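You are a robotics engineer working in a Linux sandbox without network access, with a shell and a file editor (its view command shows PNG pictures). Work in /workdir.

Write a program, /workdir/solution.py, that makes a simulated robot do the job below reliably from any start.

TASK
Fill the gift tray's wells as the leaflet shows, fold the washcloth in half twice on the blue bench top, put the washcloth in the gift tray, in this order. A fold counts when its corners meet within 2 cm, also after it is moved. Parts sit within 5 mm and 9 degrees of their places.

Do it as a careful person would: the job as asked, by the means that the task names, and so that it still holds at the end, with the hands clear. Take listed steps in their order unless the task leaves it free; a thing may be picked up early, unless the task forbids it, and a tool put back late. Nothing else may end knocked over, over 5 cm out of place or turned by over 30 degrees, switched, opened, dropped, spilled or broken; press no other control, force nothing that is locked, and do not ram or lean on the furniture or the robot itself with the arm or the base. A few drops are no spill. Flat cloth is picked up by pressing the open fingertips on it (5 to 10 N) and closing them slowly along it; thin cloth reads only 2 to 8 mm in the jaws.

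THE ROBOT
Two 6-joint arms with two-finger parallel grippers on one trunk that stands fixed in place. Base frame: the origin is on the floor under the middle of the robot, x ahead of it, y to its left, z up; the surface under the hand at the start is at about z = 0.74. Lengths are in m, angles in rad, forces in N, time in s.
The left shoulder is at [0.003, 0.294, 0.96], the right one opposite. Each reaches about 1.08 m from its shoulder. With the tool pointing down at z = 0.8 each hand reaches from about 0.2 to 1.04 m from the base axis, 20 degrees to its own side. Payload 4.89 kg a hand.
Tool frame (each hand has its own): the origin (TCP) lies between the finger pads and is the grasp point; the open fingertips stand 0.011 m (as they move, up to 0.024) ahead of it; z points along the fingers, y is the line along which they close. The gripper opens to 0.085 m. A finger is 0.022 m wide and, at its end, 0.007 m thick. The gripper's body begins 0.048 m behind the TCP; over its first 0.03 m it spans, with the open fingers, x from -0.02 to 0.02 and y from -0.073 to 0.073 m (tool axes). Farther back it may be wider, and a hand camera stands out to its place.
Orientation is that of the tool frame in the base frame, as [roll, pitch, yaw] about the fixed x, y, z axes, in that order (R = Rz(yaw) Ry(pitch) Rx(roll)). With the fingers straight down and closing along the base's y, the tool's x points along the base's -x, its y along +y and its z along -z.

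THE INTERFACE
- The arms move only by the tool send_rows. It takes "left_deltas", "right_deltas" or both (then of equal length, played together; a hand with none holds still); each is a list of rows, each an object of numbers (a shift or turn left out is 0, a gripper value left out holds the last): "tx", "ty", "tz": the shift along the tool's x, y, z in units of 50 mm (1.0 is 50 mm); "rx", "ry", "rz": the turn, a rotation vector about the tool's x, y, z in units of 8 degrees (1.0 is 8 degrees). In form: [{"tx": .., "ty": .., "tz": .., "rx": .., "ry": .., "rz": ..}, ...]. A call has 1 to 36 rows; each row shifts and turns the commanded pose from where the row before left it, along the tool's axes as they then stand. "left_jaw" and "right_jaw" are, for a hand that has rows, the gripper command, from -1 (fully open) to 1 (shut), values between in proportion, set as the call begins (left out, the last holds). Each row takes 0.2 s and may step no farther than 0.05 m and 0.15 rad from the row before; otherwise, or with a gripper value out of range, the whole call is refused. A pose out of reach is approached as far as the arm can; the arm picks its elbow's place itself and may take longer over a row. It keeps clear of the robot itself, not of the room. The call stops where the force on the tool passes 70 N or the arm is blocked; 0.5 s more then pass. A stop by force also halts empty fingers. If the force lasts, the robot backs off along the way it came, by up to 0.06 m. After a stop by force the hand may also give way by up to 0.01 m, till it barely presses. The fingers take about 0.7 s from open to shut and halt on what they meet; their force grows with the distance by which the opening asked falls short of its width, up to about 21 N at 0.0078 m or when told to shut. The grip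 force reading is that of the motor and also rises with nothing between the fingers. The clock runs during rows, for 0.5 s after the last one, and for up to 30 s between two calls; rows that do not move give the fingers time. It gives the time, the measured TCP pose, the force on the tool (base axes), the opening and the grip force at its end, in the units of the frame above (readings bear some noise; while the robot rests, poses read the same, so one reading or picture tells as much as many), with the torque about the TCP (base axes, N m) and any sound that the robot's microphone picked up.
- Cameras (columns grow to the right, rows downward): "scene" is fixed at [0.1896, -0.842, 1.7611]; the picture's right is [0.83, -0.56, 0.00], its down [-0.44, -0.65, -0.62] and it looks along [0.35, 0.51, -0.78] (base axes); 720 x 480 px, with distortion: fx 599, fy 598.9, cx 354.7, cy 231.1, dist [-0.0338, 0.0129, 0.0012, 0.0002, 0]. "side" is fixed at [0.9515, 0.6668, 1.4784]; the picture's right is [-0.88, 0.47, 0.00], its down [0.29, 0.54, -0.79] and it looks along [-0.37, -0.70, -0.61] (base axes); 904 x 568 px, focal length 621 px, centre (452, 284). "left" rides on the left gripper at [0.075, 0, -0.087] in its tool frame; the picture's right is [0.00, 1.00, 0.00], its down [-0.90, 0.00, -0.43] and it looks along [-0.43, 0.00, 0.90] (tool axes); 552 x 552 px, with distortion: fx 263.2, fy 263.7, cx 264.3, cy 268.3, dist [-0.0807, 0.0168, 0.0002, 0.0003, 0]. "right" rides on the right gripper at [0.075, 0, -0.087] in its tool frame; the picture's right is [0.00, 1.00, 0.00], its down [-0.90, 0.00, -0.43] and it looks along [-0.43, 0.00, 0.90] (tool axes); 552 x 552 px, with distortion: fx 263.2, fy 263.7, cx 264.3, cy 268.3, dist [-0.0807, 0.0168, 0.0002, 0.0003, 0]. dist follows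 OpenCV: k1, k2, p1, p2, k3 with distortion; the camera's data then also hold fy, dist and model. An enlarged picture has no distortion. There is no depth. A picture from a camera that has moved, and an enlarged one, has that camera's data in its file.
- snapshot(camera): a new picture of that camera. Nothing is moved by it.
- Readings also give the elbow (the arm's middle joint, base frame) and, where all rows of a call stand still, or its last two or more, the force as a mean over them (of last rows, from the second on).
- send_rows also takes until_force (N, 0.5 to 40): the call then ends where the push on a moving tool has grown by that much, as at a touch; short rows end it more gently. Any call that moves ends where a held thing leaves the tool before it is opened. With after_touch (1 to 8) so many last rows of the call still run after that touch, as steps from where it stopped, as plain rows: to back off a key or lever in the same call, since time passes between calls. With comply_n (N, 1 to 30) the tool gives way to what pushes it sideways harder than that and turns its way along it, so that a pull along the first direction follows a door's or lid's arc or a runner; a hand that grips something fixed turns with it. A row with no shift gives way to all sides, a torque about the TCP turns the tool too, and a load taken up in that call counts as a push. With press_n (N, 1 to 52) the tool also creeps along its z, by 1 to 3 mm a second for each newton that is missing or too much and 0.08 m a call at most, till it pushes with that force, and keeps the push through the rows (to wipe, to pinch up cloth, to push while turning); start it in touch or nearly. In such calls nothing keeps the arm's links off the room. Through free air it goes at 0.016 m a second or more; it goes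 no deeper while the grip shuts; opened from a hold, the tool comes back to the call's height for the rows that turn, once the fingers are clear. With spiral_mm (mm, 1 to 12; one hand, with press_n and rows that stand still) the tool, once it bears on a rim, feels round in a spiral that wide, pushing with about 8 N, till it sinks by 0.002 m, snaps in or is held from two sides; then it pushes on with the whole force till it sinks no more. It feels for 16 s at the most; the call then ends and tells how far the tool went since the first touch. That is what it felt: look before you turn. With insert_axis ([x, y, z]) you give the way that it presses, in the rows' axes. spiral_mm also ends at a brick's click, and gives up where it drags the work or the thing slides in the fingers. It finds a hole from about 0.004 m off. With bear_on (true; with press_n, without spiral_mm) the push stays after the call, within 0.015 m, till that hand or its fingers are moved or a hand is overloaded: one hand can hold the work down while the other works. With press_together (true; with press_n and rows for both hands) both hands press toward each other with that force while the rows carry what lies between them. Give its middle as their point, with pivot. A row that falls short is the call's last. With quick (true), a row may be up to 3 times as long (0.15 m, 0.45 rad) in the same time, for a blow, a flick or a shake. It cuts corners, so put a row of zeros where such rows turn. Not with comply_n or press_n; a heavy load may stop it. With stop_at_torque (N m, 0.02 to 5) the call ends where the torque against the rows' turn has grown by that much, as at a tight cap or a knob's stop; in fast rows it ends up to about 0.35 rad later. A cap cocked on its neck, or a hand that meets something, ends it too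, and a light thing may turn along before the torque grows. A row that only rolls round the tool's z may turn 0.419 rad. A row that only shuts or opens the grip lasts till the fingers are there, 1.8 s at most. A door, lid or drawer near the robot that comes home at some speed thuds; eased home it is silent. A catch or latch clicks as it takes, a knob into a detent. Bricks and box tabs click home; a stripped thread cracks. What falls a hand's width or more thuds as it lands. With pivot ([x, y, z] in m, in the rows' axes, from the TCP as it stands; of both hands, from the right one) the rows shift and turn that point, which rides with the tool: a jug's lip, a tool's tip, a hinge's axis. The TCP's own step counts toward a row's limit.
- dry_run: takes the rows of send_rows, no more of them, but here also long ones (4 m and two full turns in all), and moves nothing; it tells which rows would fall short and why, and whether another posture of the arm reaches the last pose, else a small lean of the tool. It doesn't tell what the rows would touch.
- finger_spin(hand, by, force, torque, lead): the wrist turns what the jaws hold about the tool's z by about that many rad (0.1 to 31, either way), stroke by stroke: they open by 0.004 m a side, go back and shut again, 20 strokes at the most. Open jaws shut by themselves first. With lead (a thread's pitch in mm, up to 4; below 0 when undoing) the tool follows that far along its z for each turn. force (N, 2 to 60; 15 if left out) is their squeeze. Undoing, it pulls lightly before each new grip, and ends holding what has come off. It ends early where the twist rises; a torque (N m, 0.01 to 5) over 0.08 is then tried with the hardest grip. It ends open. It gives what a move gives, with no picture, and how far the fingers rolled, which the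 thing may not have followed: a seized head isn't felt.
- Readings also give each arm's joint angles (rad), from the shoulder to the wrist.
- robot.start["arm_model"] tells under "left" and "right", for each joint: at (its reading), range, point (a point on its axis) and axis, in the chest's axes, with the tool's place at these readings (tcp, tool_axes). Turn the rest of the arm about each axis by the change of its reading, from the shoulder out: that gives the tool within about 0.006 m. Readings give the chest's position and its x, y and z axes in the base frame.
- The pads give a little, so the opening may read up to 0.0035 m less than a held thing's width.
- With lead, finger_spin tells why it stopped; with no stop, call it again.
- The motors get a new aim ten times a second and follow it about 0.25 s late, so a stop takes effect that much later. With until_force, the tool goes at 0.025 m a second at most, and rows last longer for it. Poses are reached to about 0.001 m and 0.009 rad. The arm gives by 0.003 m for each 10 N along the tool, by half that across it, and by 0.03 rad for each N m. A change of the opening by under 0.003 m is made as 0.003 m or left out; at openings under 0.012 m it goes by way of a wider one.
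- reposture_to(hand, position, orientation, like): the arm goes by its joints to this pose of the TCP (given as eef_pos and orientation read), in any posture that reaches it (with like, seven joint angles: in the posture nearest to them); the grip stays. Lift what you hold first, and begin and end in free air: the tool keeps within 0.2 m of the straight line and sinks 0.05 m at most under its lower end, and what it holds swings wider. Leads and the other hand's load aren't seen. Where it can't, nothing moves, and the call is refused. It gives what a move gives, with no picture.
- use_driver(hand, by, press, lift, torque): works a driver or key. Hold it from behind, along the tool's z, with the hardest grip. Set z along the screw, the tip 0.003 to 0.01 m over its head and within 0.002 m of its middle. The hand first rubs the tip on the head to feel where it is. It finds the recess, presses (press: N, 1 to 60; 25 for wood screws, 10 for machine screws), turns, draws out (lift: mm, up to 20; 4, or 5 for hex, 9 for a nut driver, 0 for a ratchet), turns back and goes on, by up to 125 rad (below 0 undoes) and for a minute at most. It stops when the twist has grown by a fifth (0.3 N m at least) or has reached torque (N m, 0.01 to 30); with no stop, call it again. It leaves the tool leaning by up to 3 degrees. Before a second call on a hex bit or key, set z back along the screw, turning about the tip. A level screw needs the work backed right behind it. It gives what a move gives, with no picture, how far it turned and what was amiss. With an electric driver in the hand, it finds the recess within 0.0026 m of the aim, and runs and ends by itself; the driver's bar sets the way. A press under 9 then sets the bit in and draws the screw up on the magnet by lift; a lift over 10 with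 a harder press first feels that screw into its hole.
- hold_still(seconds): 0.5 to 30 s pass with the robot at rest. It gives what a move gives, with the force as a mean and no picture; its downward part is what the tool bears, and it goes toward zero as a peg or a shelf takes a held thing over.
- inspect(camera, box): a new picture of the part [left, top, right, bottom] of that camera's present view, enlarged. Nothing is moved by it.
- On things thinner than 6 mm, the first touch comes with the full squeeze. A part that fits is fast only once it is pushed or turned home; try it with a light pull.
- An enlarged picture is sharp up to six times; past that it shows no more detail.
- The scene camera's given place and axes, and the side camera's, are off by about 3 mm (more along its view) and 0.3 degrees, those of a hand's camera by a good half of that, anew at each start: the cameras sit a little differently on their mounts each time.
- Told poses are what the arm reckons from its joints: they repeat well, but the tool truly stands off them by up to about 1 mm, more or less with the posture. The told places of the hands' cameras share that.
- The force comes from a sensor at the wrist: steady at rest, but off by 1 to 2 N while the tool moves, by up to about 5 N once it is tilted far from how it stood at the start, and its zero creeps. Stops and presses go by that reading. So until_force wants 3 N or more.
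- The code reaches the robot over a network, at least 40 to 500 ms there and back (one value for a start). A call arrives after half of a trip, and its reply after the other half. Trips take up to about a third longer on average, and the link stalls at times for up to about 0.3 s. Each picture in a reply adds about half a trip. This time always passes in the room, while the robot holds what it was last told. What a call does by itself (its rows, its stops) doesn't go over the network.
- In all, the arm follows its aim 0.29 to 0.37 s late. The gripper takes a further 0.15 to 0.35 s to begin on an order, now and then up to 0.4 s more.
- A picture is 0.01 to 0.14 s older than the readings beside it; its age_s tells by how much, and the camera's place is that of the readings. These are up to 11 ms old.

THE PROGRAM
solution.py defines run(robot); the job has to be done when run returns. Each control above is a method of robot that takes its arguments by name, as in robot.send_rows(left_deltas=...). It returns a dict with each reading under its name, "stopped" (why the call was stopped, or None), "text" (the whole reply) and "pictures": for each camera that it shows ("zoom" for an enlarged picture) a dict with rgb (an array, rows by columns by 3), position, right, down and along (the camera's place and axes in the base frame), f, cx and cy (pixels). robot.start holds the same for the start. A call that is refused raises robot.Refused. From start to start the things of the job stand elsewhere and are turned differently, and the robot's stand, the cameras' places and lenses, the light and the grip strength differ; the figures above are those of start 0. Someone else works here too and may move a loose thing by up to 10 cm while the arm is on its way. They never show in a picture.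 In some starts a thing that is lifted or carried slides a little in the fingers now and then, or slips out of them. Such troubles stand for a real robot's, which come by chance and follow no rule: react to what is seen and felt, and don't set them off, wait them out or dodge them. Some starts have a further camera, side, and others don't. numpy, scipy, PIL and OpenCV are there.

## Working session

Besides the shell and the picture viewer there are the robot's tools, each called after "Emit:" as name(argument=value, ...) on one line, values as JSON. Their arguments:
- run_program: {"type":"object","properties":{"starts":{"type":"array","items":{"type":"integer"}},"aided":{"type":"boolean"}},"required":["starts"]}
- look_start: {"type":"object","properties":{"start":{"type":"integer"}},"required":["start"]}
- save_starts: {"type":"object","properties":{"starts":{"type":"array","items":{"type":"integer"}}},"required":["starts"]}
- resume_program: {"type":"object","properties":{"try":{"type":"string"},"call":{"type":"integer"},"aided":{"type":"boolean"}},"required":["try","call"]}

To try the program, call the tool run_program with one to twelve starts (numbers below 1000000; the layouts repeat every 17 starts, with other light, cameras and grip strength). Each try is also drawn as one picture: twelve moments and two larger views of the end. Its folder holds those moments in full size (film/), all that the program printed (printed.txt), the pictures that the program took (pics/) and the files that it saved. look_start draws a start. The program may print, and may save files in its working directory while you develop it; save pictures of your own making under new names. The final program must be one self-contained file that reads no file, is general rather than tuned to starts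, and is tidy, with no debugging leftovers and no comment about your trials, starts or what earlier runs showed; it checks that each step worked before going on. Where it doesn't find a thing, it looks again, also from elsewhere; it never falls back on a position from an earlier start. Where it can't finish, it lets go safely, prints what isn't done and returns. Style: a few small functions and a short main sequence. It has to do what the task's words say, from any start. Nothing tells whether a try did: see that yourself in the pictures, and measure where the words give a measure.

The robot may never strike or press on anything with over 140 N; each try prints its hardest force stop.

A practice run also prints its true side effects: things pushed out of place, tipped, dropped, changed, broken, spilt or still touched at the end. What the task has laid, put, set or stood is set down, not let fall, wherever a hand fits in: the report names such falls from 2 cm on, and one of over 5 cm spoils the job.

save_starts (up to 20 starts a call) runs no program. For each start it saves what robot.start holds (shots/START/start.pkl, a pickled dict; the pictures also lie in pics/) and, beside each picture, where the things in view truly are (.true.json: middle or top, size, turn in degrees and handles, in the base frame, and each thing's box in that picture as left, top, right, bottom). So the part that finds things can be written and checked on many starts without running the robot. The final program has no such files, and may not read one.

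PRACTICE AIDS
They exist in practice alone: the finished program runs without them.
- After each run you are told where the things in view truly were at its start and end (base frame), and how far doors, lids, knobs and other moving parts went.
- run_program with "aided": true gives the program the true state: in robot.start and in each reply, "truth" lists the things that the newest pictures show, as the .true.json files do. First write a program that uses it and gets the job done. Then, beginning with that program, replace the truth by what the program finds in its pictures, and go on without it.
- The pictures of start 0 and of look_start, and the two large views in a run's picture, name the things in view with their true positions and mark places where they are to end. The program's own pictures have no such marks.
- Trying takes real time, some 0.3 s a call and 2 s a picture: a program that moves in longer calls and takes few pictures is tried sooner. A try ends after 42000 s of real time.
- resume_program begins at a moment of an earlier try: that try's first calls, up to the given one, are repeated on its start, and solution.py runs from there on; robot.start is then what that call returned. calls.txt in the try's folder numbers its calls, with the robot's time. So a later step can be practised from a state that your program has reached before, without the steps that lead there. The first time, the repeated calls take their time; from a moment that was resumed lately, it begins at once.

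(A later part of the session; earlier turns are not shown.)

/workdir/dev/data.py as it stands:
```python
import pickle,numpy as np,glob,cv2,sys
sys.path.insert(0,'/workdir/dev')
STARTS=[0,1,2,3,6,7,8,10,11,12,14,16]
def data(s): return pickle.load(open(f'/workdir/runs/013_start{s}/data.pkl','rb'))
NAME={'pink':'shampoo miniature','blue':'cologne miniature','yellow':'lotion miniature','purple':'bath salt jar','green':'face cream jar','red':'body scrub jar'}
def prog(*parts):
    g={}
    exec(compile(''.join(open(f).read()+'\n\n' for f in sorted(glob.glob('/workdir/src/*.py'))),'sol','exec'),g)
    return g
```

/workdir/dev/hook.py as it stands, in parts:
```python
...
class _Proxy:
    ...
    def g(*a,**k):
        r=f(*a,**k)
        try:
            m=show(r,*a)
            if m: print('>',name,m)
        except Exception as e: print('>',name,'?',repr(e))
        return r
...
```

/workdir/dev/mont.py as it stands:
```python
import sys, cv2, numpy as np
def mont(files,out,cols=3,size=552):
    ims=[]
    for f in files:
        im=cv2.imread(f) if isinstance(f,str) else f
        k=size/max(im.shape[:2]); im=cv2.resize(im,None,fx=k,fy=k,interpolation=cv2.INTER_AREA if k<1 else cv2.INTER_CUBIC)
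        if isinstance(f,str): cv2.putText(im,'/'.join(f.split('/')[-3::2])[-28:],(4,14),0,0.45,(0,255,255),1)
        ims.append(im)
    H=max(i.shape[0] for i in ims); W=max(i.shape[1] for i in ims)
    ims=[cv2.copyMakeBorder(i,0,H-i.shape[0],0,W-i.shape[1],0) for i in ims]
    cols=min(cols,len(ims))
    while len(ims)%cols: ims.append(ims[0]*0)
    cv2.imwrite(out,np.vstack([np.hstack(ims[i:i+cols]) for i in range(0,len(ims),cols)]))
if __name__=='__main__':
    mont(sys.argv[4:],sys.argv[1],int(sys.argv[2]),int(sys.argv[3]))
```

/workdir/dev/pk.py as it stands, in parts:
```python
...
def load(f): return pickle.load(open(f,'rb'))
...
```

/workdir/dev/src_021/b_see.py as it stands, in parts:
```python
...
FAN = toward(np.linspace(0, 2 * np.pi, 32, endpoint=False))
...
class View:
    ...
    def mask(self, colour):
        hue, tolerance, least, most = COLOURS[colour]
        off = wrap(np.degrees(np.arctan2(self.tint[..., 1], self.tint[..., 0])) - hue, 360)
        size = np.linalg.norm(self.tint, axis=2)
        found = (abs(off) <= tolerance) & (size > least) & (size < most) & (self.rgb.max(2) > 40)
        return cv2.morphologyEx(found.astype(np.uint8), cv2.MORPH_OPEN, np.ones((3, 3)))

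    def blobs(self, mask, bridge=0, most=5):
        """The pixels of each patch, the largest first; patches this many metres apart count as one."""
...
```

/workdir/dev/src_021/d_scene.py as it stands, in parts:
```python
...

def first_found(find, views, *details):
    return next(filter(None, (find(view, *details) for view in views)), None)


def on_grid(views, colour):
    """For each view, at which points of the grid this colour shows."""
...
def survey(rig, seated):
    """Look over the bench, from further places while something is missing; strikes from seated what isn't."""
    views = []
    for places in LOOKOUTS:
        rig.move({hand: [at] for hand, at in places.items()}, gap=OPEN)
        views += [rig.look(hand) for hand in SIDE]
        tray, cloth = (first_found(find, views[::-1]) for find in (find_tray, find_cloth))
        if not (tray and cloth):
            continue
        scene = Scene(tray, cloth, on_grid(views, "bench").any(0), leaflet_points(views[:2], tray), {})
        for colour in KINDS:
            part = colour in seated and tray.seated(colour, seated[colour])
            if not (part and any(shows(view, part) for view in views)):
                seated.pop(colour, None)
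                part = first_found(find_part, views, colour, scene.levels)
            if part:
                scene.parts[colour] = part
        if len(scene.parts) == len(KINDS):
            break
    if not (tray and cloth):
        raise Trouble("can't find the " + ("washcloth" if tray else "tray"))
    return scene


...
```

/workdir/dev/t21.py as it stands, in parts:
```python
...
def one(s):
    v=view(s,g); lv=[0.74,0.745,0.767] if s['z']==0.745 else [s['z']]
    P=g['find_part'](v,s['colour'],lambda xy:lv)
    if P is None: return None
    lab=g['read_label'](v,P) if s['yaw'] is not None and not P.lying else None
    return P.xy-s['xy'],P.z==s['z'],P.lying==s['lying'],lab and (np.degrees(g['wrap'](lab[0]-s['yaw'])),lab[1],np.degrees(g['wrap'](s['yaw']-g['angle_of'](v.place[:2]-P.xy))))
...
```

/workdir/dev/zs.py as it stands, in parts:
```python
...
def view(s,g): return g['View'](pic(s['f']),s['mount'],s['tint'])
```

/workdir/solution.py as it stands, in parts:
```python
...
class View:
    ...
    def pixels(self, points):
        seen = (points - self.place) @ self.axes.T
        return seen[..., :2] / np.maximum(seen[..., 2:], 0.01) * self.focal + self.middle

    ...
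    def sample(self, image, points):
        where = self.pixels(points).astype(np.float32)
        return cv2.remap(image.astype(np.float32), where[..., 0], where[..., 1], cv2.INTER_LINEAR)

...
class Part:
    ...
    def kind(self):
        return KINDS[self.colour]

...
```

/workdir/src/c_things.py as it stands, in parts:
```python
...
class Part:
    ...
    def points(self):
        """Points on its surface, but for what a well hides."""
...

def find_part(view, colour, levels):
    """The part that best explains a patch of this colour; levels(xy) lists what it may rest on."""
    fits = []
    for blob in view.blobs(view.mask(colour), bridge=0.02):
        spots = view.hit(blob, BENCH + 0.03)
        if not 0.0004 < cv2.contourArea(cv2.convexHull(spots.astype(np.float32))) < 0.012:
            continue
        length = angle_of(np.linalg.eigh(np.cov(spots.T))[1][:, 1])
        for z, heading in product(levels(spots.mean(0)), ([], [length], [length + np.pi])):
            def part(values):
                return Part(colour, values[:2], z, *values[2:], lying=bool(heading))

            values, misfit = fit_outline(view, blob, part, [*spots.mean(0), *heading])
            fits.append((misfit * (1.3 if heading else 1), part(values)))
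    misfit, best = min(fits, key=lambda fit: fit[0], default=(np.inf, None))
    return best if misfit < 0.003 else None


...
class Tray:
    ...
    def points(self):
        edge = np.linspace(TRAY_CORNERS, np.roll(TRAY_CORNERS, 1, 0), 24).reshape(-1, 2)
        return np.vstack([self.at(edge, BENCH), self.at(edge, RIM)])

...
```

```bash
cd /workdir; cat > dev/f2.py <<'E'
import sys,re,ast,numpy as np
for d in sys.argv[1:]:
    L=open('/workdir/runs/%s/log.txt'%d).read().split('\n'); print('==',d); ref=None
    for i,l in enumerate(L):
        m=re.match(r'> find_cloth (\[.*?\]) yaw (\S+) size (\[.*?\])',l)
        if m and ref is None or m and not seen: ref=np.array(ast.literal_eval(m[1])),np.radians(float(m[2])); last=l; seen=False
        if 'fold_to_the_right' in l and 'snapshot' not in l:
            if not seen: print(last[:170]); seen=True
            m=re.search(r'/(\w+) (\d+) .*r (\[.*?\]) g(\S+) F(\[.*?\])',l); c=next(x for x in L[i:i+4] if x.startswith('     cloth'))
            C=np.array(ast.literal_eval(c[11:c.index(']]')+2]),float); R=np.array([[np.cos(ref[1]),-np.sin(ref[1])],[np.sin(ref[1]),np.cos(ref[1])]])
            p=np.array(ast.literal_eval(m[3]))*1e3
            f=lambda q:'%d,%d,%d'%(*np.round((q[:2]-ref[0])@R),q[2]-740)
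            print(m[1],f(p),'g',m[4],m[5],'|',' '.join(f(C[k]) for k in (1,2,3,0)),'top',c.split()[-3])
E
python3 dev/f2.py 021_start2019 021_start2016 021_start2008; python3 dev/pk.py 2>&1 | tail -1; cat dev/pk.py; ls runs/021_start2019/*.pkl
```

```text
== 021_start2019
> find_cloth [607.4, -137.7] yaw 12.3 size [132.9, 278.7] true [[-68.4, 143.6], [-69.7, -134.6], [-65.7, -139.5], [-71.9, 137.1]]
touch_down -17,112,176 g 49.9 [0, 0, 0] | -70,-135,3 -66,-140,18 -72,137,15 -68,144,4 top 0.758
touch_down -16,111,36 g 49.9 [0, 0, 0] | -70,-135,3 -66,-140,18 -72,137,15 -68,144,4 top 0.758
touch_down -16,111,26 g 50.4 [-2, -1, 9] | -70,-135,3 -66,-140,18 -72,138,15 -68,144,4 top 0.758
pinch -15,112,28 g 34.0 [1, 0, 10] | -72,-126,3 -68,-131,18 -65,143,17 -61,146,6 top 0.76
pinch -16,111,30 g 16.8 [-1, 1, 10] | -76,-111,3 -72,-116,18 -59,147,13 -45,146,4 top 0.765
pinch -16,111,30 g 9.2 [0, -2, 10] | -76,-111,3 -71,-115,18 -55,146,12 -41,144,3 top 0.767
swing_over -19,-54,63 g 8.4 [0, 1, 0] | -76,-111,3 -72,-116,17 -67,-20,53 -66,-17,40 top 0.806
swing_over -20,-95,45 g 8.4 [0, 1, 0] | -76,-120,3 -74,-124,15 -67,-60,41 -66,-56,30 top 0.793
swing_over -20,-96,45 g 49.6 [0, 1, 0] | -76,-120,3 -74,-124,14 -72,-135,37 -73,-123,37 top 0.789
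swing_over -19,-143,170 g 49.6 [0, 0, 0] | -76,-120,3 -75,-124,9 -74,-141,13 -75,-127,23 top 0.772
== 021_start2016
> find_cloth [533.1, 63.4] yaw 0.1 size [133.3, 280.1] true [[-65.8, 143.8], [-69.3, -134.2], [-64.3, -142.2], [-72.8, 133.8]]
touch_down -17,112,174 g 49.9 [0, 0, 0] | -69,-134,3 -64,-142,18 -73,134,15 -66,144,3 top 0.758
touch_down -17,112,36 g 49.9 [-1, 0, 0] | -69,-134,3 -64,-142,18 -73,134,15 -66,144,3 top 0.758
touch_down -16,113,26 g 50.5 [-2, 0, 10] | -69,-134,3 -64,-141,18 -73,134,14 -66,144,4 top 0.758
pinch -15,113,29 g 31.9 [0, -2, 10] | -71,-124,3 -66,-131,18 -65,140,21 -58,145,8 top 0.762
pinch -15,113,29 g 15.7 [1, -2, 11] | -72,-115,3 -67,-122,18 -60,142,24 -55,144,10 top 0.767
pinch -15,114,29 g 9.6 [0, 1, 9] | -72,-114,3 -68,-121,17 -60,142,22 -54,143,9 top 0.767
swing_over -20,-55,64 g 8.7 [2, 2, 0] | -72,-115,3 -68,-122,17 -70,-29,62 -64,-20,47 top 0.802
swing_over -20,-97,44 g 8.7 [4, 3, 1] | -70,-132,3 -66,-139,16 -71,-74,46 -65,-62,32 top 0.795
swing_over -20,-97,44 g 50.5 [3, 3, 1] | -70,-134,3 -66,-141,16 -69,-133,39 -67,-122,40 top 0.784
swing_over -21,-144,171 g 50.5 [1, 1, 0] | -70,-134,3 -67,-141,12 -71,-140,19 -68,-128,24 top 0.768
== 021_start2008
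> find_cloth [685.6, -42.9] yaw 1.8 size [133.4, 279.2] true [[-67.2, 142.1], [-69.0, -136.0], [-64.2, -141.2], [-72.4, 135.2]]
touch_down -17,112,175 g 50.5 [2, 1, 1] | -69,-136,3 -64,-141,18 -72,135,15 -67,142,3 top 0.758
touch_down -16,112,36 g 50.5 [1, 1, 1] | -69,-136,3 -64,-141,18 -72,135,15 -67,142,3 top 0.758
touch_down -16,112,26 g 50.5 [0, 0, 8] | -69,-136,3 -64,-141,18 -72,135,15 -67,142,4 top 0.758
pinch -16,112,28 g 33.5 [2, 1, 10] | -72,-127,3 -67,-132,18 -65,141,19 -60,144,8 top 0.761
pinch -16,112,29 g 16.7 [2, 1, 10] | -72,-118,3 -67,-123,18 -57,141,28 -54,143,13 top 0.771
pinch -16,112,29 g 8.7 [1, 2, 11] | -73,-117,3 -68,-121,18 -57,143,22 -55,141,8 top 0.769
swing_over -20,-52,64 g 7.7 [1, 2, 1] | -73,-117,3 -68,-121,18 -68,-26,63 -67,-22,48 top 0.806
swing_over -20,-97,44 g 7.7 [0, 2, 2] | -69,-139,3 -64,-142,17 -68,-72,48 -67,-66,34 top 0.79
swing_over -20,-97,45 g 49.9 [0, 2, 1] | -69,-140,3 -64,-143,17 -67,-136,43 -68,-124,41 top 0.787
swing_over -21,-144,172 g 49.9 [0, 1, 1] | -69,-140,3 -66,-143,12 -68,-145,18 -69,-131,24 top 0.768
IndexError: list index out of range
import sys,pickle,numpy as np,cv2
sys.path.insert(0,'/workdir/dev')
from mont import mont
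def load(f): return pickle.load(open(f,'rb'))
if __name__=='__main__':
    ims=[]
    for f in sys.argv[4:]:
        p,T,w=load(f); im=p['rgb'][...,::-1].copy(); cv2.putText(im,f[-22:]+' '+w[-30:],(4,14),0,0.45,(0,255,255),1); ims.append(im)
    mont(ims,sys.argv[1],int(sys.argv[2]),int(sys.argv[3]))
runs/021_start2019/p330.pkl
runs/021_start2019/p333.pkl
runs/021_start2019/p343.pkl
runs/021_start2019/p346.pkl
runs/021_start2019/p356.pkl
runs/021_start2019/p358.pkl
runs/021_start2019/p359.pkl
runs/021_start2019/p362.pkl
runs/021_start2019/p379.pkl
```

```bash
cd /workdir; cat > dev/t22.py <<'E'
from zs import *
import pickle,cv2
from mont import mont
g=prog(); S=pickle.load(open('/tmp/S.pkl','rb')); ims=[]
for f in ('2008/pics/266','2011/pics/375','2011/pics/417','2007/pics/045'):
    s=next(s for s in S if f in s['f']); v=view(s,g); im=v.rgb[...,::-1].copy()
    P=g['Part'](s['colour'],s['xy'],s['z']); facing=g['angle_of'](v.place[:2]-P.xy); a=np.radians(np.arange(-56,57,14))
    ring=P.xy+P.kind.rings[1][0]*g['toward'](facing+a).T
    for dz in (-.002,.002):
        pts=np.column_stack([ring,np.full(len(ring),P.z+P.kind.label_height+dz)])
        for q in v.pixels(pts): cv2.circle(im,tuple(int(x) for x in q),1,(0,255,255),-1)
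    print(np.round(v.sample(v.tint,pts[None])[0].T,2).tolist())
    ims.append(im)
import pk
for s in (2016,2008,2012,2009):
    f=sorted(glob.glob('/workdir/runs/021_start%d/p*.pkl'%s))[-1]; p=pk.load(f)[0]['rgb'][0:300,130:430,::-1].copy(); ims.append(p)
mont(ims,'/tmp/m.png',4,380)
E
cd dev; python3 t22.py; grep -a -A12 "dev var\|^# ---- dev v\|^_V" ../runs/020_start535/solution.py | tail -16
```

```text
[[0.5099999904632568, 0.5, 0.5400000214576721, 0.1899999976158142, 0.1899999976158142, 0.20000000298023224, 0.20000000298023224, 0.2199999988079071, 0.25999999046325684], [-0.23999999463558197, -0.25, -0.23999999463558197, -0.2199999988079071, -0.23000000417232513, -0.23000000417232513, -0.25999999046325684, -0.2800000011920929, -0.25]]
[[0.23000000417232513, 0.33000001311302185, 0.4099999964237213, 0.3199999928474426, 0.3100000023841858, 0.3100000023841858, 0.33000001311302185, 0.36000001430511475, 0.3400000035762787], [-0.17000000178813934, -0.009999999776482582, 0.20999999344348907, 0.07999999821186066, 0.05999999865889549, 0.07999999821186066, 0.12999999523162842, 0.20999999344348907, 0.27000001072883606]]
[[-0.0, -0.029999999329447746, 0.03999999910593033, 0.10999999940395355, 0.1599999964237213, 0.17000000178813934, -0.07000000029802322, -0.05999999865889549, 0.0], [-0.41999998688697815, -0.4300000071525574, -0.36000001430511475, -0.2800000011920929, -0.23000000417232513, -0.20999999344348907, -0.38999998569488525, -0.3799999952316284, -0.33000001311302185]]
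[[0.4099999964237213, 0.47999998927116394, 0.5199999809265137, 0.550000011920929, 0.5400000214576721, 0.5199999809265137, 0.5099999904632568, 0.4699999988079071, 0.3799999952316284], [-0.10999999940395355, -0.07999999821186066, -0.07000000029802322, -0.05000000074505806, -0.05999999865889549, -0.07000000029802322, -0.07999999821186066, -0.09000000357627869, -0.10999999940395355]]
_V=[dict(scan=.03),dict(scan=.036),dict(scan=.042),dict(scan=.036,st=.08),
 dict(h2=.068,l2=.047),dict(h2=.08,l2=.057),dict(h2=.08,l2=.047),dict(h2=.092,l2=.052),
 dict(h2=.056,l2=.047,G1=.036,d1=.013,l1=.04,fl=.027),dict(h2=.08,l2=.052,G1=.036,d1=.013,l1=.04,G=.07,fl=.024),dict(h2=.068,l2=.04,d1=.009,of=4),dict(h2=.092,l2=.06,d1=.009,G=.06,fl=.024)]
try:
    _k=int(_o.getcwd().split('start')[-1])//17%len(_V); P.update(_V[_k])
except ValueError: pass
def scan_cloth(rig):
    G=P['scan']
    for o in (.003,.001,-.001,-.003,-.005,-.008,-.011,.006):
        C=np.array(_T['washcloth']['own_corners']); u=C[2]+C[3]-C[0]-C[1]; yaw=angle_of(u); u=toward(yaw); v=toward(yaw+np.pi/2)
        pl={h:tip_pose(C[i,:2]-u*(o+G/2)-v*.034*SIDE[h],.749,yaw-SIDE[h]*np.pi/2,-P.get('st',0)*u) for h,i in (('left',3),('right',2))}
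        rig.move({h:[raised(a,.83),a] for h,a in pl.items()},gap=G,step=.04); rig.grip(pl,G,still=5,press_n=7)
        for g in np.linspace(G,0,3)[1:]: rig.grip(pl,g,still=2,press_n=7)
```

View /tmp/m.png

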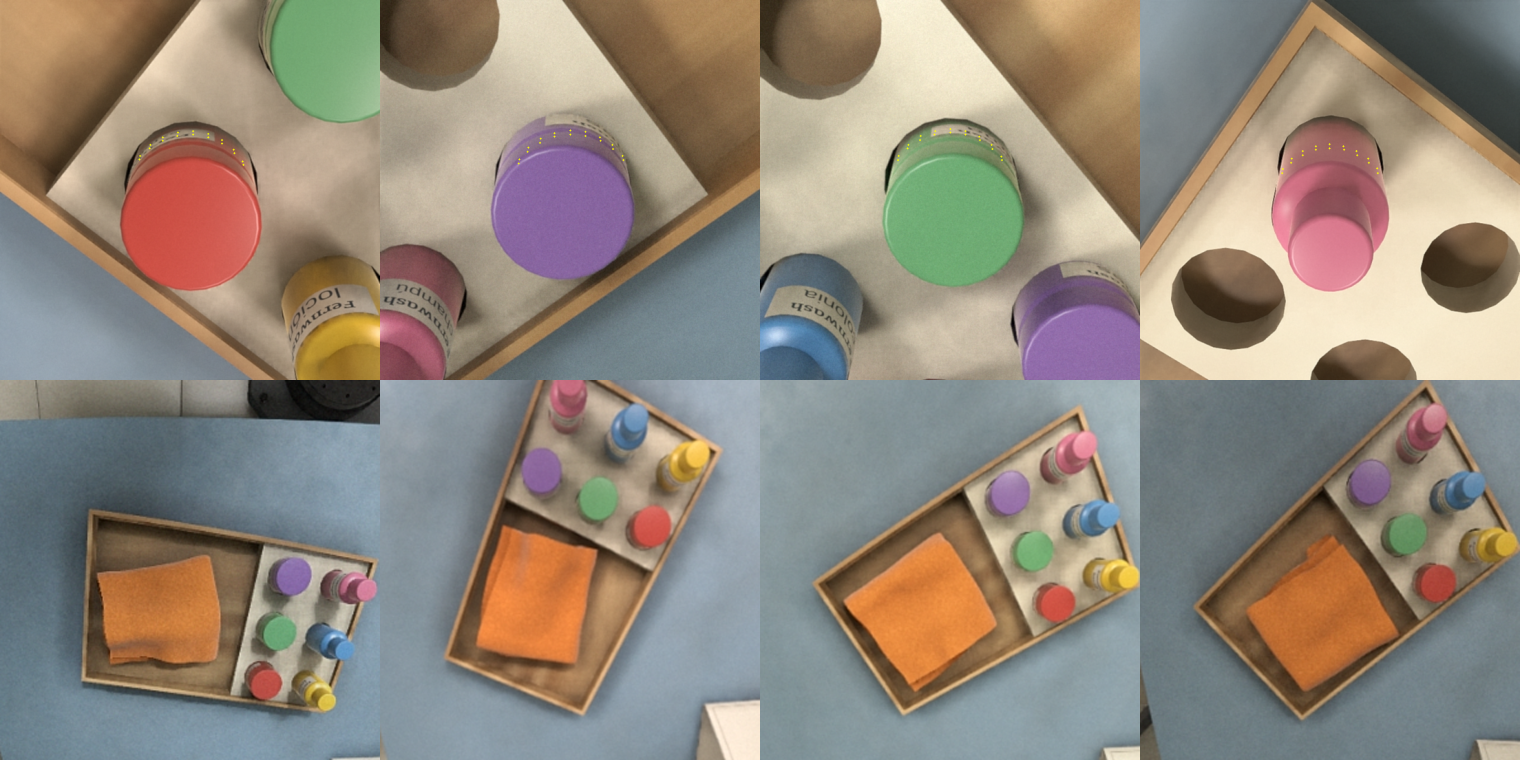

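```bash
cd /workdir; cat > dev/v1.py <<'E'
def fit_outline(view, blob, body, guess):
    extent = (blob @ FAN).max(0) + 0.5
    scale = view.scale(body(np.array(guess)).points().mean(0))
    def errors(values):
        error = (view.pixels(body(values).points()) @ FAN).max(0) - extent
        return (error - np.clip(np.median(error), -1, 1.5)) / scale
    fit = least_squares(errors, guess, loss="soft_l1", f_scale=0.0005, x_scale=0.01)
    fit = least_squares(errors, fit.x, loss="cauchy", f_scale=0.7/scale+0.0002, x_scale=0.01)
    return fit.x, np.mean(abs(np.minimum(fit.fun, 0.004)))
E
cat > dev/t23.py <<'E'
# survey views: all found parts vs hook truth at start
from zs import *
from multiprocessing import Pool
import collections
g=prog()
exec(open(sys.argv[1]).read(),g) if len(sys.argv)>1 else None
def one(d):
    L=open(d+'/log.txt').read(); F={h:sorted(glob.glob(d+'/pics/*_%s.png'%h),key=lambda f:int(f.split('/')[-1].split('_')[0]))[1:] for h in ('left','right')}
    tint={h:g['bench_tint'](g['View'](pic(F[h][0]),np.zeros(6))) for h in F}; out=[]
    for fl in F['left'][:14]:
        n=int(fl.split('/')[-1].split('_')[0]); fr=d+'/pics/%03d_right.png'%(n+1)
        vs=[g['View'](pic(f),np.zeros(6),tint[h]) for h,f in (('left',fl),('right',fr))]
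        tray,cloth=(g['first_found'](g[k],vs[::-1]) for k in ('find_tray','find_cloth'))
        if not (tray and cloth): out.append((fl[-22:],'none')); continue
        sc=g['Scene'](tray,cloth,None,None,{})
        for c in g['KINDS']:
            P=g['first_found'](g['find_part'],vs,c,sc.levels)
            out.append((fl[-22:]+' '+c,P and (np.round(P.xy*1e3).tolist(),P.z,P.lying)))
    return out
import pickle
with Pool(2) as p: R=sum(p.map(one,sorted(glob.glob('/workdir/runs/021_start*'))),[])
pickle.dump(dict(R),open('/tmp/R_%s.pkl'%(sys.argv[1][:-3] if len(sys.argv)>1 else 'base'),'wb'))
E
cd dev; python3 t21.py v1.py | grep -v "well \(red\|green\|purple\) ("; python3 t23.py; python3 t23.py v1.py; python3 - <<'E'
import pickle,numpy as np
A,B=(pickle.load(open('/tmp/R_%s.pkl'%k,'rb')) for k in ('base','v1'))
print(len(A),sum(a is None for a in A.values()),sum(a is None for a in B.values())); n=0
for k in A:
    a,b=A[k],B.get(k)
    if a==b or a and b and a[1:]==b[1:] and np.linalg.norm(np.subtract(a[0],b[0]))<4: continue
    n+=1
    if n<28: print(k,a,b)
print(n)
E
```

```text
('bench', 'blue', 'left') 28 none 0 z 0 ly 0 err 0.7 2.9 sure 0/0 should 0 max 0.0
('bench', 'blue', 'right') 248 none 0 z 0 ly 0 err 0.9 1.7 sure 195/223 should 194 max 2.2
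('bench', 'green', 'left') 7 none 0 z 0 ly 0 err 2.1 3.0 sure 0/0 should 0 max 0.0
('bench', 'green', 'right') 23 none 0 z 0 ly 0 err 0.7 1.2 sure 9/23 should 10 max 2.2
('bench', 'pink', 'left') 17 none 0 z 0 ly 0 err 1.0 2.8 sure 0/0 should 0 max 0.0
('bench', 'pink', 'right') 33 none 0 z 0 ly 0 err 0.7 7.7 sure 15/29 should 15 max 3.0
('bench', 'purple', 'left') 6 none 0 z 0 ly 0 err 2.1 2.9 sure 0/0 should 0 max 0.0
('bench', 'purple', 'right') 19 none 0 z 0 ly 0 err 0.6 1.1 sure 9/18 should 9 max 4.2
('bench', 'red', 'left') 4 none 0 z 0 ly 0 err 2.3 2.4 sure 0/0 should 0 max 0.0
('bench', 'red', 'right') 21 none 0 z 0 ly 0 err 0.4 1.1 sure 10/21 should 10 max 2.7
('bench', 'yellow', 'left') 7 none 0 z 0 ly 0 err 1.4 2.7 sure 0/0 should 0 max 0.0
('bench', 'yellow', 'right') 16 none 0 z 0 ly 0 err 0.7 1.8 sure 9/16 should 9 max 2.9
('well', 'blue', 'right') 35 none 0 z 0 ly 0 err 0.6 2.6 sure 4/35 should 2 max 0.8
('well', 'green', 'right') 9 none 0 z 0 ly 0 err 0.8 1.7 sure 0/9 should 3 max 0.0
('well', 'pink', 'right') 13 none 0 z 0 ly 0 err 0.9 2.2 sure 4/13 should 3 max 2.0
('well', 'purple', 'right') 9 none 0 z 0 ly 0 err 0.6 4.3 sure 3/9 should 3 max 1.4
('well', 'red', 'right') 9 none 0 z 0 ly 0 err 0.4 1.1 sure 0/9 should 2 max 0.0
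('well', 'yellow', 'right') 9 none 0 z 0 ly 0 err 0.6 0.8 sure 3/9 should 3 max 1.3
rt2019/pics/319_zoom.png bench green (array([ 0.1, -0.5]), (True, True), array([  -4.8,    0. , -104.2]))multiprocessing.pool.RemoteTraceback: 
"""
Traceback (most recent call last):
  File "/workdir/dev/t23.py", line 12, in one
    vs=[g['View'](pic(f),np.zeros(6),tint[h]) for h,f in (('left',fl),('right',fr))]
                  ~~~^^^
  File "/workdir/dev/pj.py", line 3, in pic
    j=json.load(open(f.replace('.png','.json'))); j['rgb']=cv2.imread(f)[...,::-1].copy(); return j
                ~~~~^^^^^^^^^^^^^^^^^^^^^^^^^^^
FileNotFoundError: [Errno 2] No such file or directory: '/workdir/runs/021_start2008/pics/115_right.json'
"""

The above exception was the direct cause of the following exception:

Traceback (most recent call last):
  File "/workdir/dev/t23.py", line 21, in <module>
    with Pool(2) as p: R=sum(p.map(one,sorted(glob.glob('/workdir/runs/021_start*'))),[])
                             ~~~~~^^^^^^^^^^^^^^^^^^^^^^^^^^^^^^^^^^^^^^^^^^^^^^^^^^^
FileNotFoundError: [Errno 2] No such file or directory: '/workdir/runs/021_start2008/pics/115_right.json'
multiprocessing.pool.RemoteTraceback: 
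"""
Traceback (most recent call last):
  File "/workdir/dev/t23.py", line 12, in one
    vs=[g['View'](pic(f),np.zeros(6),tint[h]) for h,f in (('left',fl),('right',fr))]
                  ~~~^^^
  File "/workdir/dev/pj.py", line 3, in pic
    j=json.load(open(f.replace('.png','.json'))); j['rgb']=cv2.imread(f)[...,::-1].copy(); return j
                ~~~~^^^^^^^^^^^^^^^^^^^^^^^^^^^
FileNotFoundError: [Errno 2] No such file or directory: '/workdir/runs/021_start2008/pics/115_right.json'
"""

The above exception was the direct cause of the following exception:

Traceback (most recent call last):
  File "/workdir/dev/t23.py", line 21, in <module>
    with Pool(2) as p: R=sum(p.map(one,sorted(glob.glob('/workdir/runs/021_start*'))),[])
                             ~~~~~^^^^^^^^^^^^^^^^^^^^^^^^^^^^^^^^^^^^^^^^^^^^^^^^^^^
FileNotFoundError: [Errno 2] No such file or directory: '/workdir/runs/021_start2008/pics/115_right.json'
Traceback (most recent call last):
  File "<stdin>", line 2, in <module>
  File "<stdin>", line 2, in <genexpr>
FileNotFoundError: [Errno 2] No such file or directory: '/tmp/R_base.pkl'
```

```bash
cd /workdir/dev; sed -i "s|^        vs=\[|        if not __import__('os').path.exists(fr): continue\n        vs=[|" t23.py; (python3 t23.py; python3 t23.py v1.py) 2>&1 | tail -3; python3 - <<'E'
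import pickle,numpy as np
A,B=(pickle.load(open('/tmp/R_%s.pkl'%k,'rb')) for k in ('base','v1'))
print(len(A),sum(a is None for a in A.values()),sum(a is None for a in B.values())); n=0
for k in A:
    a,b=A[k],B.get(k)
    if a==b or a and b and a[1:]==b[1:] and np.linalg.norm(np.subtract(a[0],b[0]))<4: continue
    n+=1
    if n<24: print(k.replace('/pics','').replace('_left.png',''),a,b)
print(n)
E
```

```text
996 0 0
2009/034 pink ([670.0, -243.0], np.float64(0.74), True) ([670.0, -253.0], np.float64(0.74), True)
2009/123 blue ([661.0, -201.0], np.float64(0.74), False) ([676.0, -220.0], np.float64(0.74), True)
2020/089 blue ([670.0, -207.0], np.float64(0.74), False) ([667.0, -203.0], np.float64(0.74), False)
2020/133 yellow ([671.0, -207.0], np.float64(0.74), False) ([686.0, -229.0], np.float64(0.74), True)
2020/177 purple ([673.0, -214.0], np.float64(0.74), True) ([669.0, -207.0], np.float64(0.74), False)
2022/116 blue ([884.0, -267.0], 0.745, False) ([889.0, -282.0], 0.74, False)
2022/161 blue ([884.0, -266.0], 0.745, False) ([886.0, -277.0], 0.745, False)
2022/204 blue ([884.0, -267.0], 0.745, False) ([885.0, -275.0], 0.745, False)
2022/247 blue ([884.0, -266.0], 0.745, False) ([884.0, -275.0], 0.745, False)
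2022/289 blue ([885.0, -267.0], 0.745, False) ([885.0, -277.0], 0.745, False)
10
```

```bash
cd /workdir; python3 - <<'E'
s=open('src/b_see.py').read()
i=s.index('def fit_outline')
s=s[:i]+'''def fit_outline(view, blob, body, guess):
    """Fit a convex body, given as body(values), to a patch that may lack a bit; gives values and misfit."""
    extent = (blob @ FAN).max(0) + 0.5
    pixel = 1 / view.scale(body(np.array(guess)).points().mean(0))

    def errors(values):
        error = (view.pixels(body(values).points()) @ FAN).max(0) - extent
        return (error - np.clip(np.median(error), -1, 1.5)) * pixel

    rough = least_squares(errors, guess, loss="soft_l1", f_scale=0.0005, x_scale=0.01)
    fit = least_squares(errors, rough.x, loss="cauchy", f_scale=1.5 * pixel, x_scale=0.01)
    return fit.x, np.mean(abs(np.minimum(fit.fun, 0.003 + 4 * pixel)))
'''
open('src/b_see.py','w').write(s)
s=open('src/c_things.py').read()
s=s.replace('''def find_part(view, colour, levels):''','''def find_part(views, colour, levels):''')
s=s.replace('''    for blob in view.blobs(view.mask(colour), bridge=0.02):
        spots''','''    for view, blob in ((view, blob) for view in views for blob in view.blobs(view.mask(colour), bridge=0.02)):
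        spots''')
open('src/c_things.py','w').write(s)
s=open('src/d_scene.py').read()
s=s.replace("part = first_found(find_part, views, colour, scene.levels)","part = find_part(views, colour, scene.levels)")
s=s.replace('''def first_found(find, views, *details):
    return next(filter(None, (find(view, *details) for view in views)), None)


''','')
s=s.replace("tray, cloth = (first_found(find, views[::-1]) for find in (find_tray, find_cloth))","tray, cloth = (next(filter(None, map(find, views[::-1])), None) for find in (find_tray, find_cloth))")
open('src/d_scene.py','w').write(s)
s=open('dev/t23.py').read()
s=s.replace("g['first_found'](g[k],vs[::-1])","next(filter(None,map(g[k],vs[::-1])),None)").replace("g['first_found'](g['find_part'],vs,c,sc.levels)","g['find_part'](vs,c,sc.levels)").replace("else 'base'","else 'v1'")
open('dev/t23.py','w').write(s)
s=open('dev/t21.py').read().replace("g['find_part'](v,","g['find_part']([v],"); open('dev/t21.py','w').write(s)
E
cd dev; python3 t21.py | grep -v "well \(red\|green\|purple\) (\|'bench'.*none 0 z 0 ly 0"; python3 t23.py 2>&1 | tail -3; cat > t24.py <<'E'
import pickle,numpy as np
A,B=(pickle.load(open('/tmp/R_%s.pkl'%k,'rb')) for k in ('base','v1'))
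print(len(A),sum(a is None for a in A.values()),sum(a is None for a in B.values())); n=0
for k in A:
    a,b=A[k],B.get(k)
    if a==b or a and b and a[1:]==b[1:] and np.linalg.norm(np.subtract(a[0],b[0]))<7: continue
    n+=1
    if n<20: print(k.replace('/pics','').replace('_left.png',''),a,b)
print(n)
E
python3 t24.py | sed 's/np.float64//g'
```

```text
('well', 'blue', 'right') 35 none 0 z 0 ly 0 err 0.6 2.6 sure 4/35 should 2 max 0.8
('well', 'green', 'right') 9 none 0 z 0 ly 0 err 0.8 1.7 sure 0/9 should 3 max 0.0
('well', 'pink', 'right') 13 none 0 z 0 ly 0 err 0.9 2.2 sure 4/13 should 3 max 2.0
('well', 'purple', 'right') 9 none 0 z 0 ly 0 err 0.6 4.3 sure 3/9 should 3 max 1.4
('well', 'red', 'right') 9 none 0 z 0 ly 0 err 0.4 1.1 sure 0/9 should 2 max 0.0
('well', 'yellow', 'right') 9 none 0 z 0 ly 0 err 0.6 0.8 sure 3/9 should 3 max 1.3
rt2019/pics/319_zoom.png bench green (array([ 0.1, -0.5]), (True, True), array([  -4.8,    0. , -104.2]))
996 0 0
2007/002 purple ([657.0, 99.0], (0.74), False) ([653.0, 105.0], (0.74), False)
2007/016 purple ([657.0, 98.0], (0.74), False) ([653.0, 105.0], (0.74), False)
2007/070 purple ([658.0, 99.0], (0.74), False) ([653.0, 104.0], (0.74), False)
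2007/085 purple ([657.0, 99.0], (0.74), False) ([653.0, 105.0], (0.74), False)
2007/106 purple ([657.0, 98.0], (0.74), False) ([653.0, 105.0], (0.74), False)
2007/127 purple ([657.0, 98.0], (0.74), False) ([653.0, 104.0], (0.74), False)
2007/139 purple ([657.0, 98.0], (0.74), False) ([653.0, 104.0], (0.74), False)
2007/156 purple ([657.0, 98.0], (0.74), False) ([654.0, 105.0], (0.74), False)
2007/181 purple ([657.0, 98.0], (0.74), False) ([654.0, 105.0], (0.74), False)
2007/240 purple ([657.0, 98.0], (0.74), False) ([653.0, 105.0], (0.74), False)
2008/002 green ([775.0, 167.0], (0.74), False) ([775.0, 160.0], (0.74), False)
2008/160 green ([775.0, 167.0], (0.74), False) ([775.0, 159.0], (0.74), False)
2008/244 red ([710.0, 151.0], (0.74), False) ([710.0, 144.0], (0.74), False)
2019/002 blue ([852.0, 146.0], (0.74), False) ([852.0, 138.0], (0.74), False)
2019/185 blue ([725.0, 69.0], (0.74), True) ([724.0, 62.0], (0.74), True)
2020/016 yellow ([954.0, 147.0], (0.74), False) ([959.0, 153.0], (0.74), False)
2020/177 purple ([673.0, -214.0], (0.74), True) ([670.0, -209.0], (0.74), False)
2022/161 pink ([854.0, -243.0], 0.767, True) ([845.0, -221.0], 0.745, False)
2022/180 pink ([857.0, -248.0], 0.767, True) ([845.0, -221.0], 0.745, False)
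23
```

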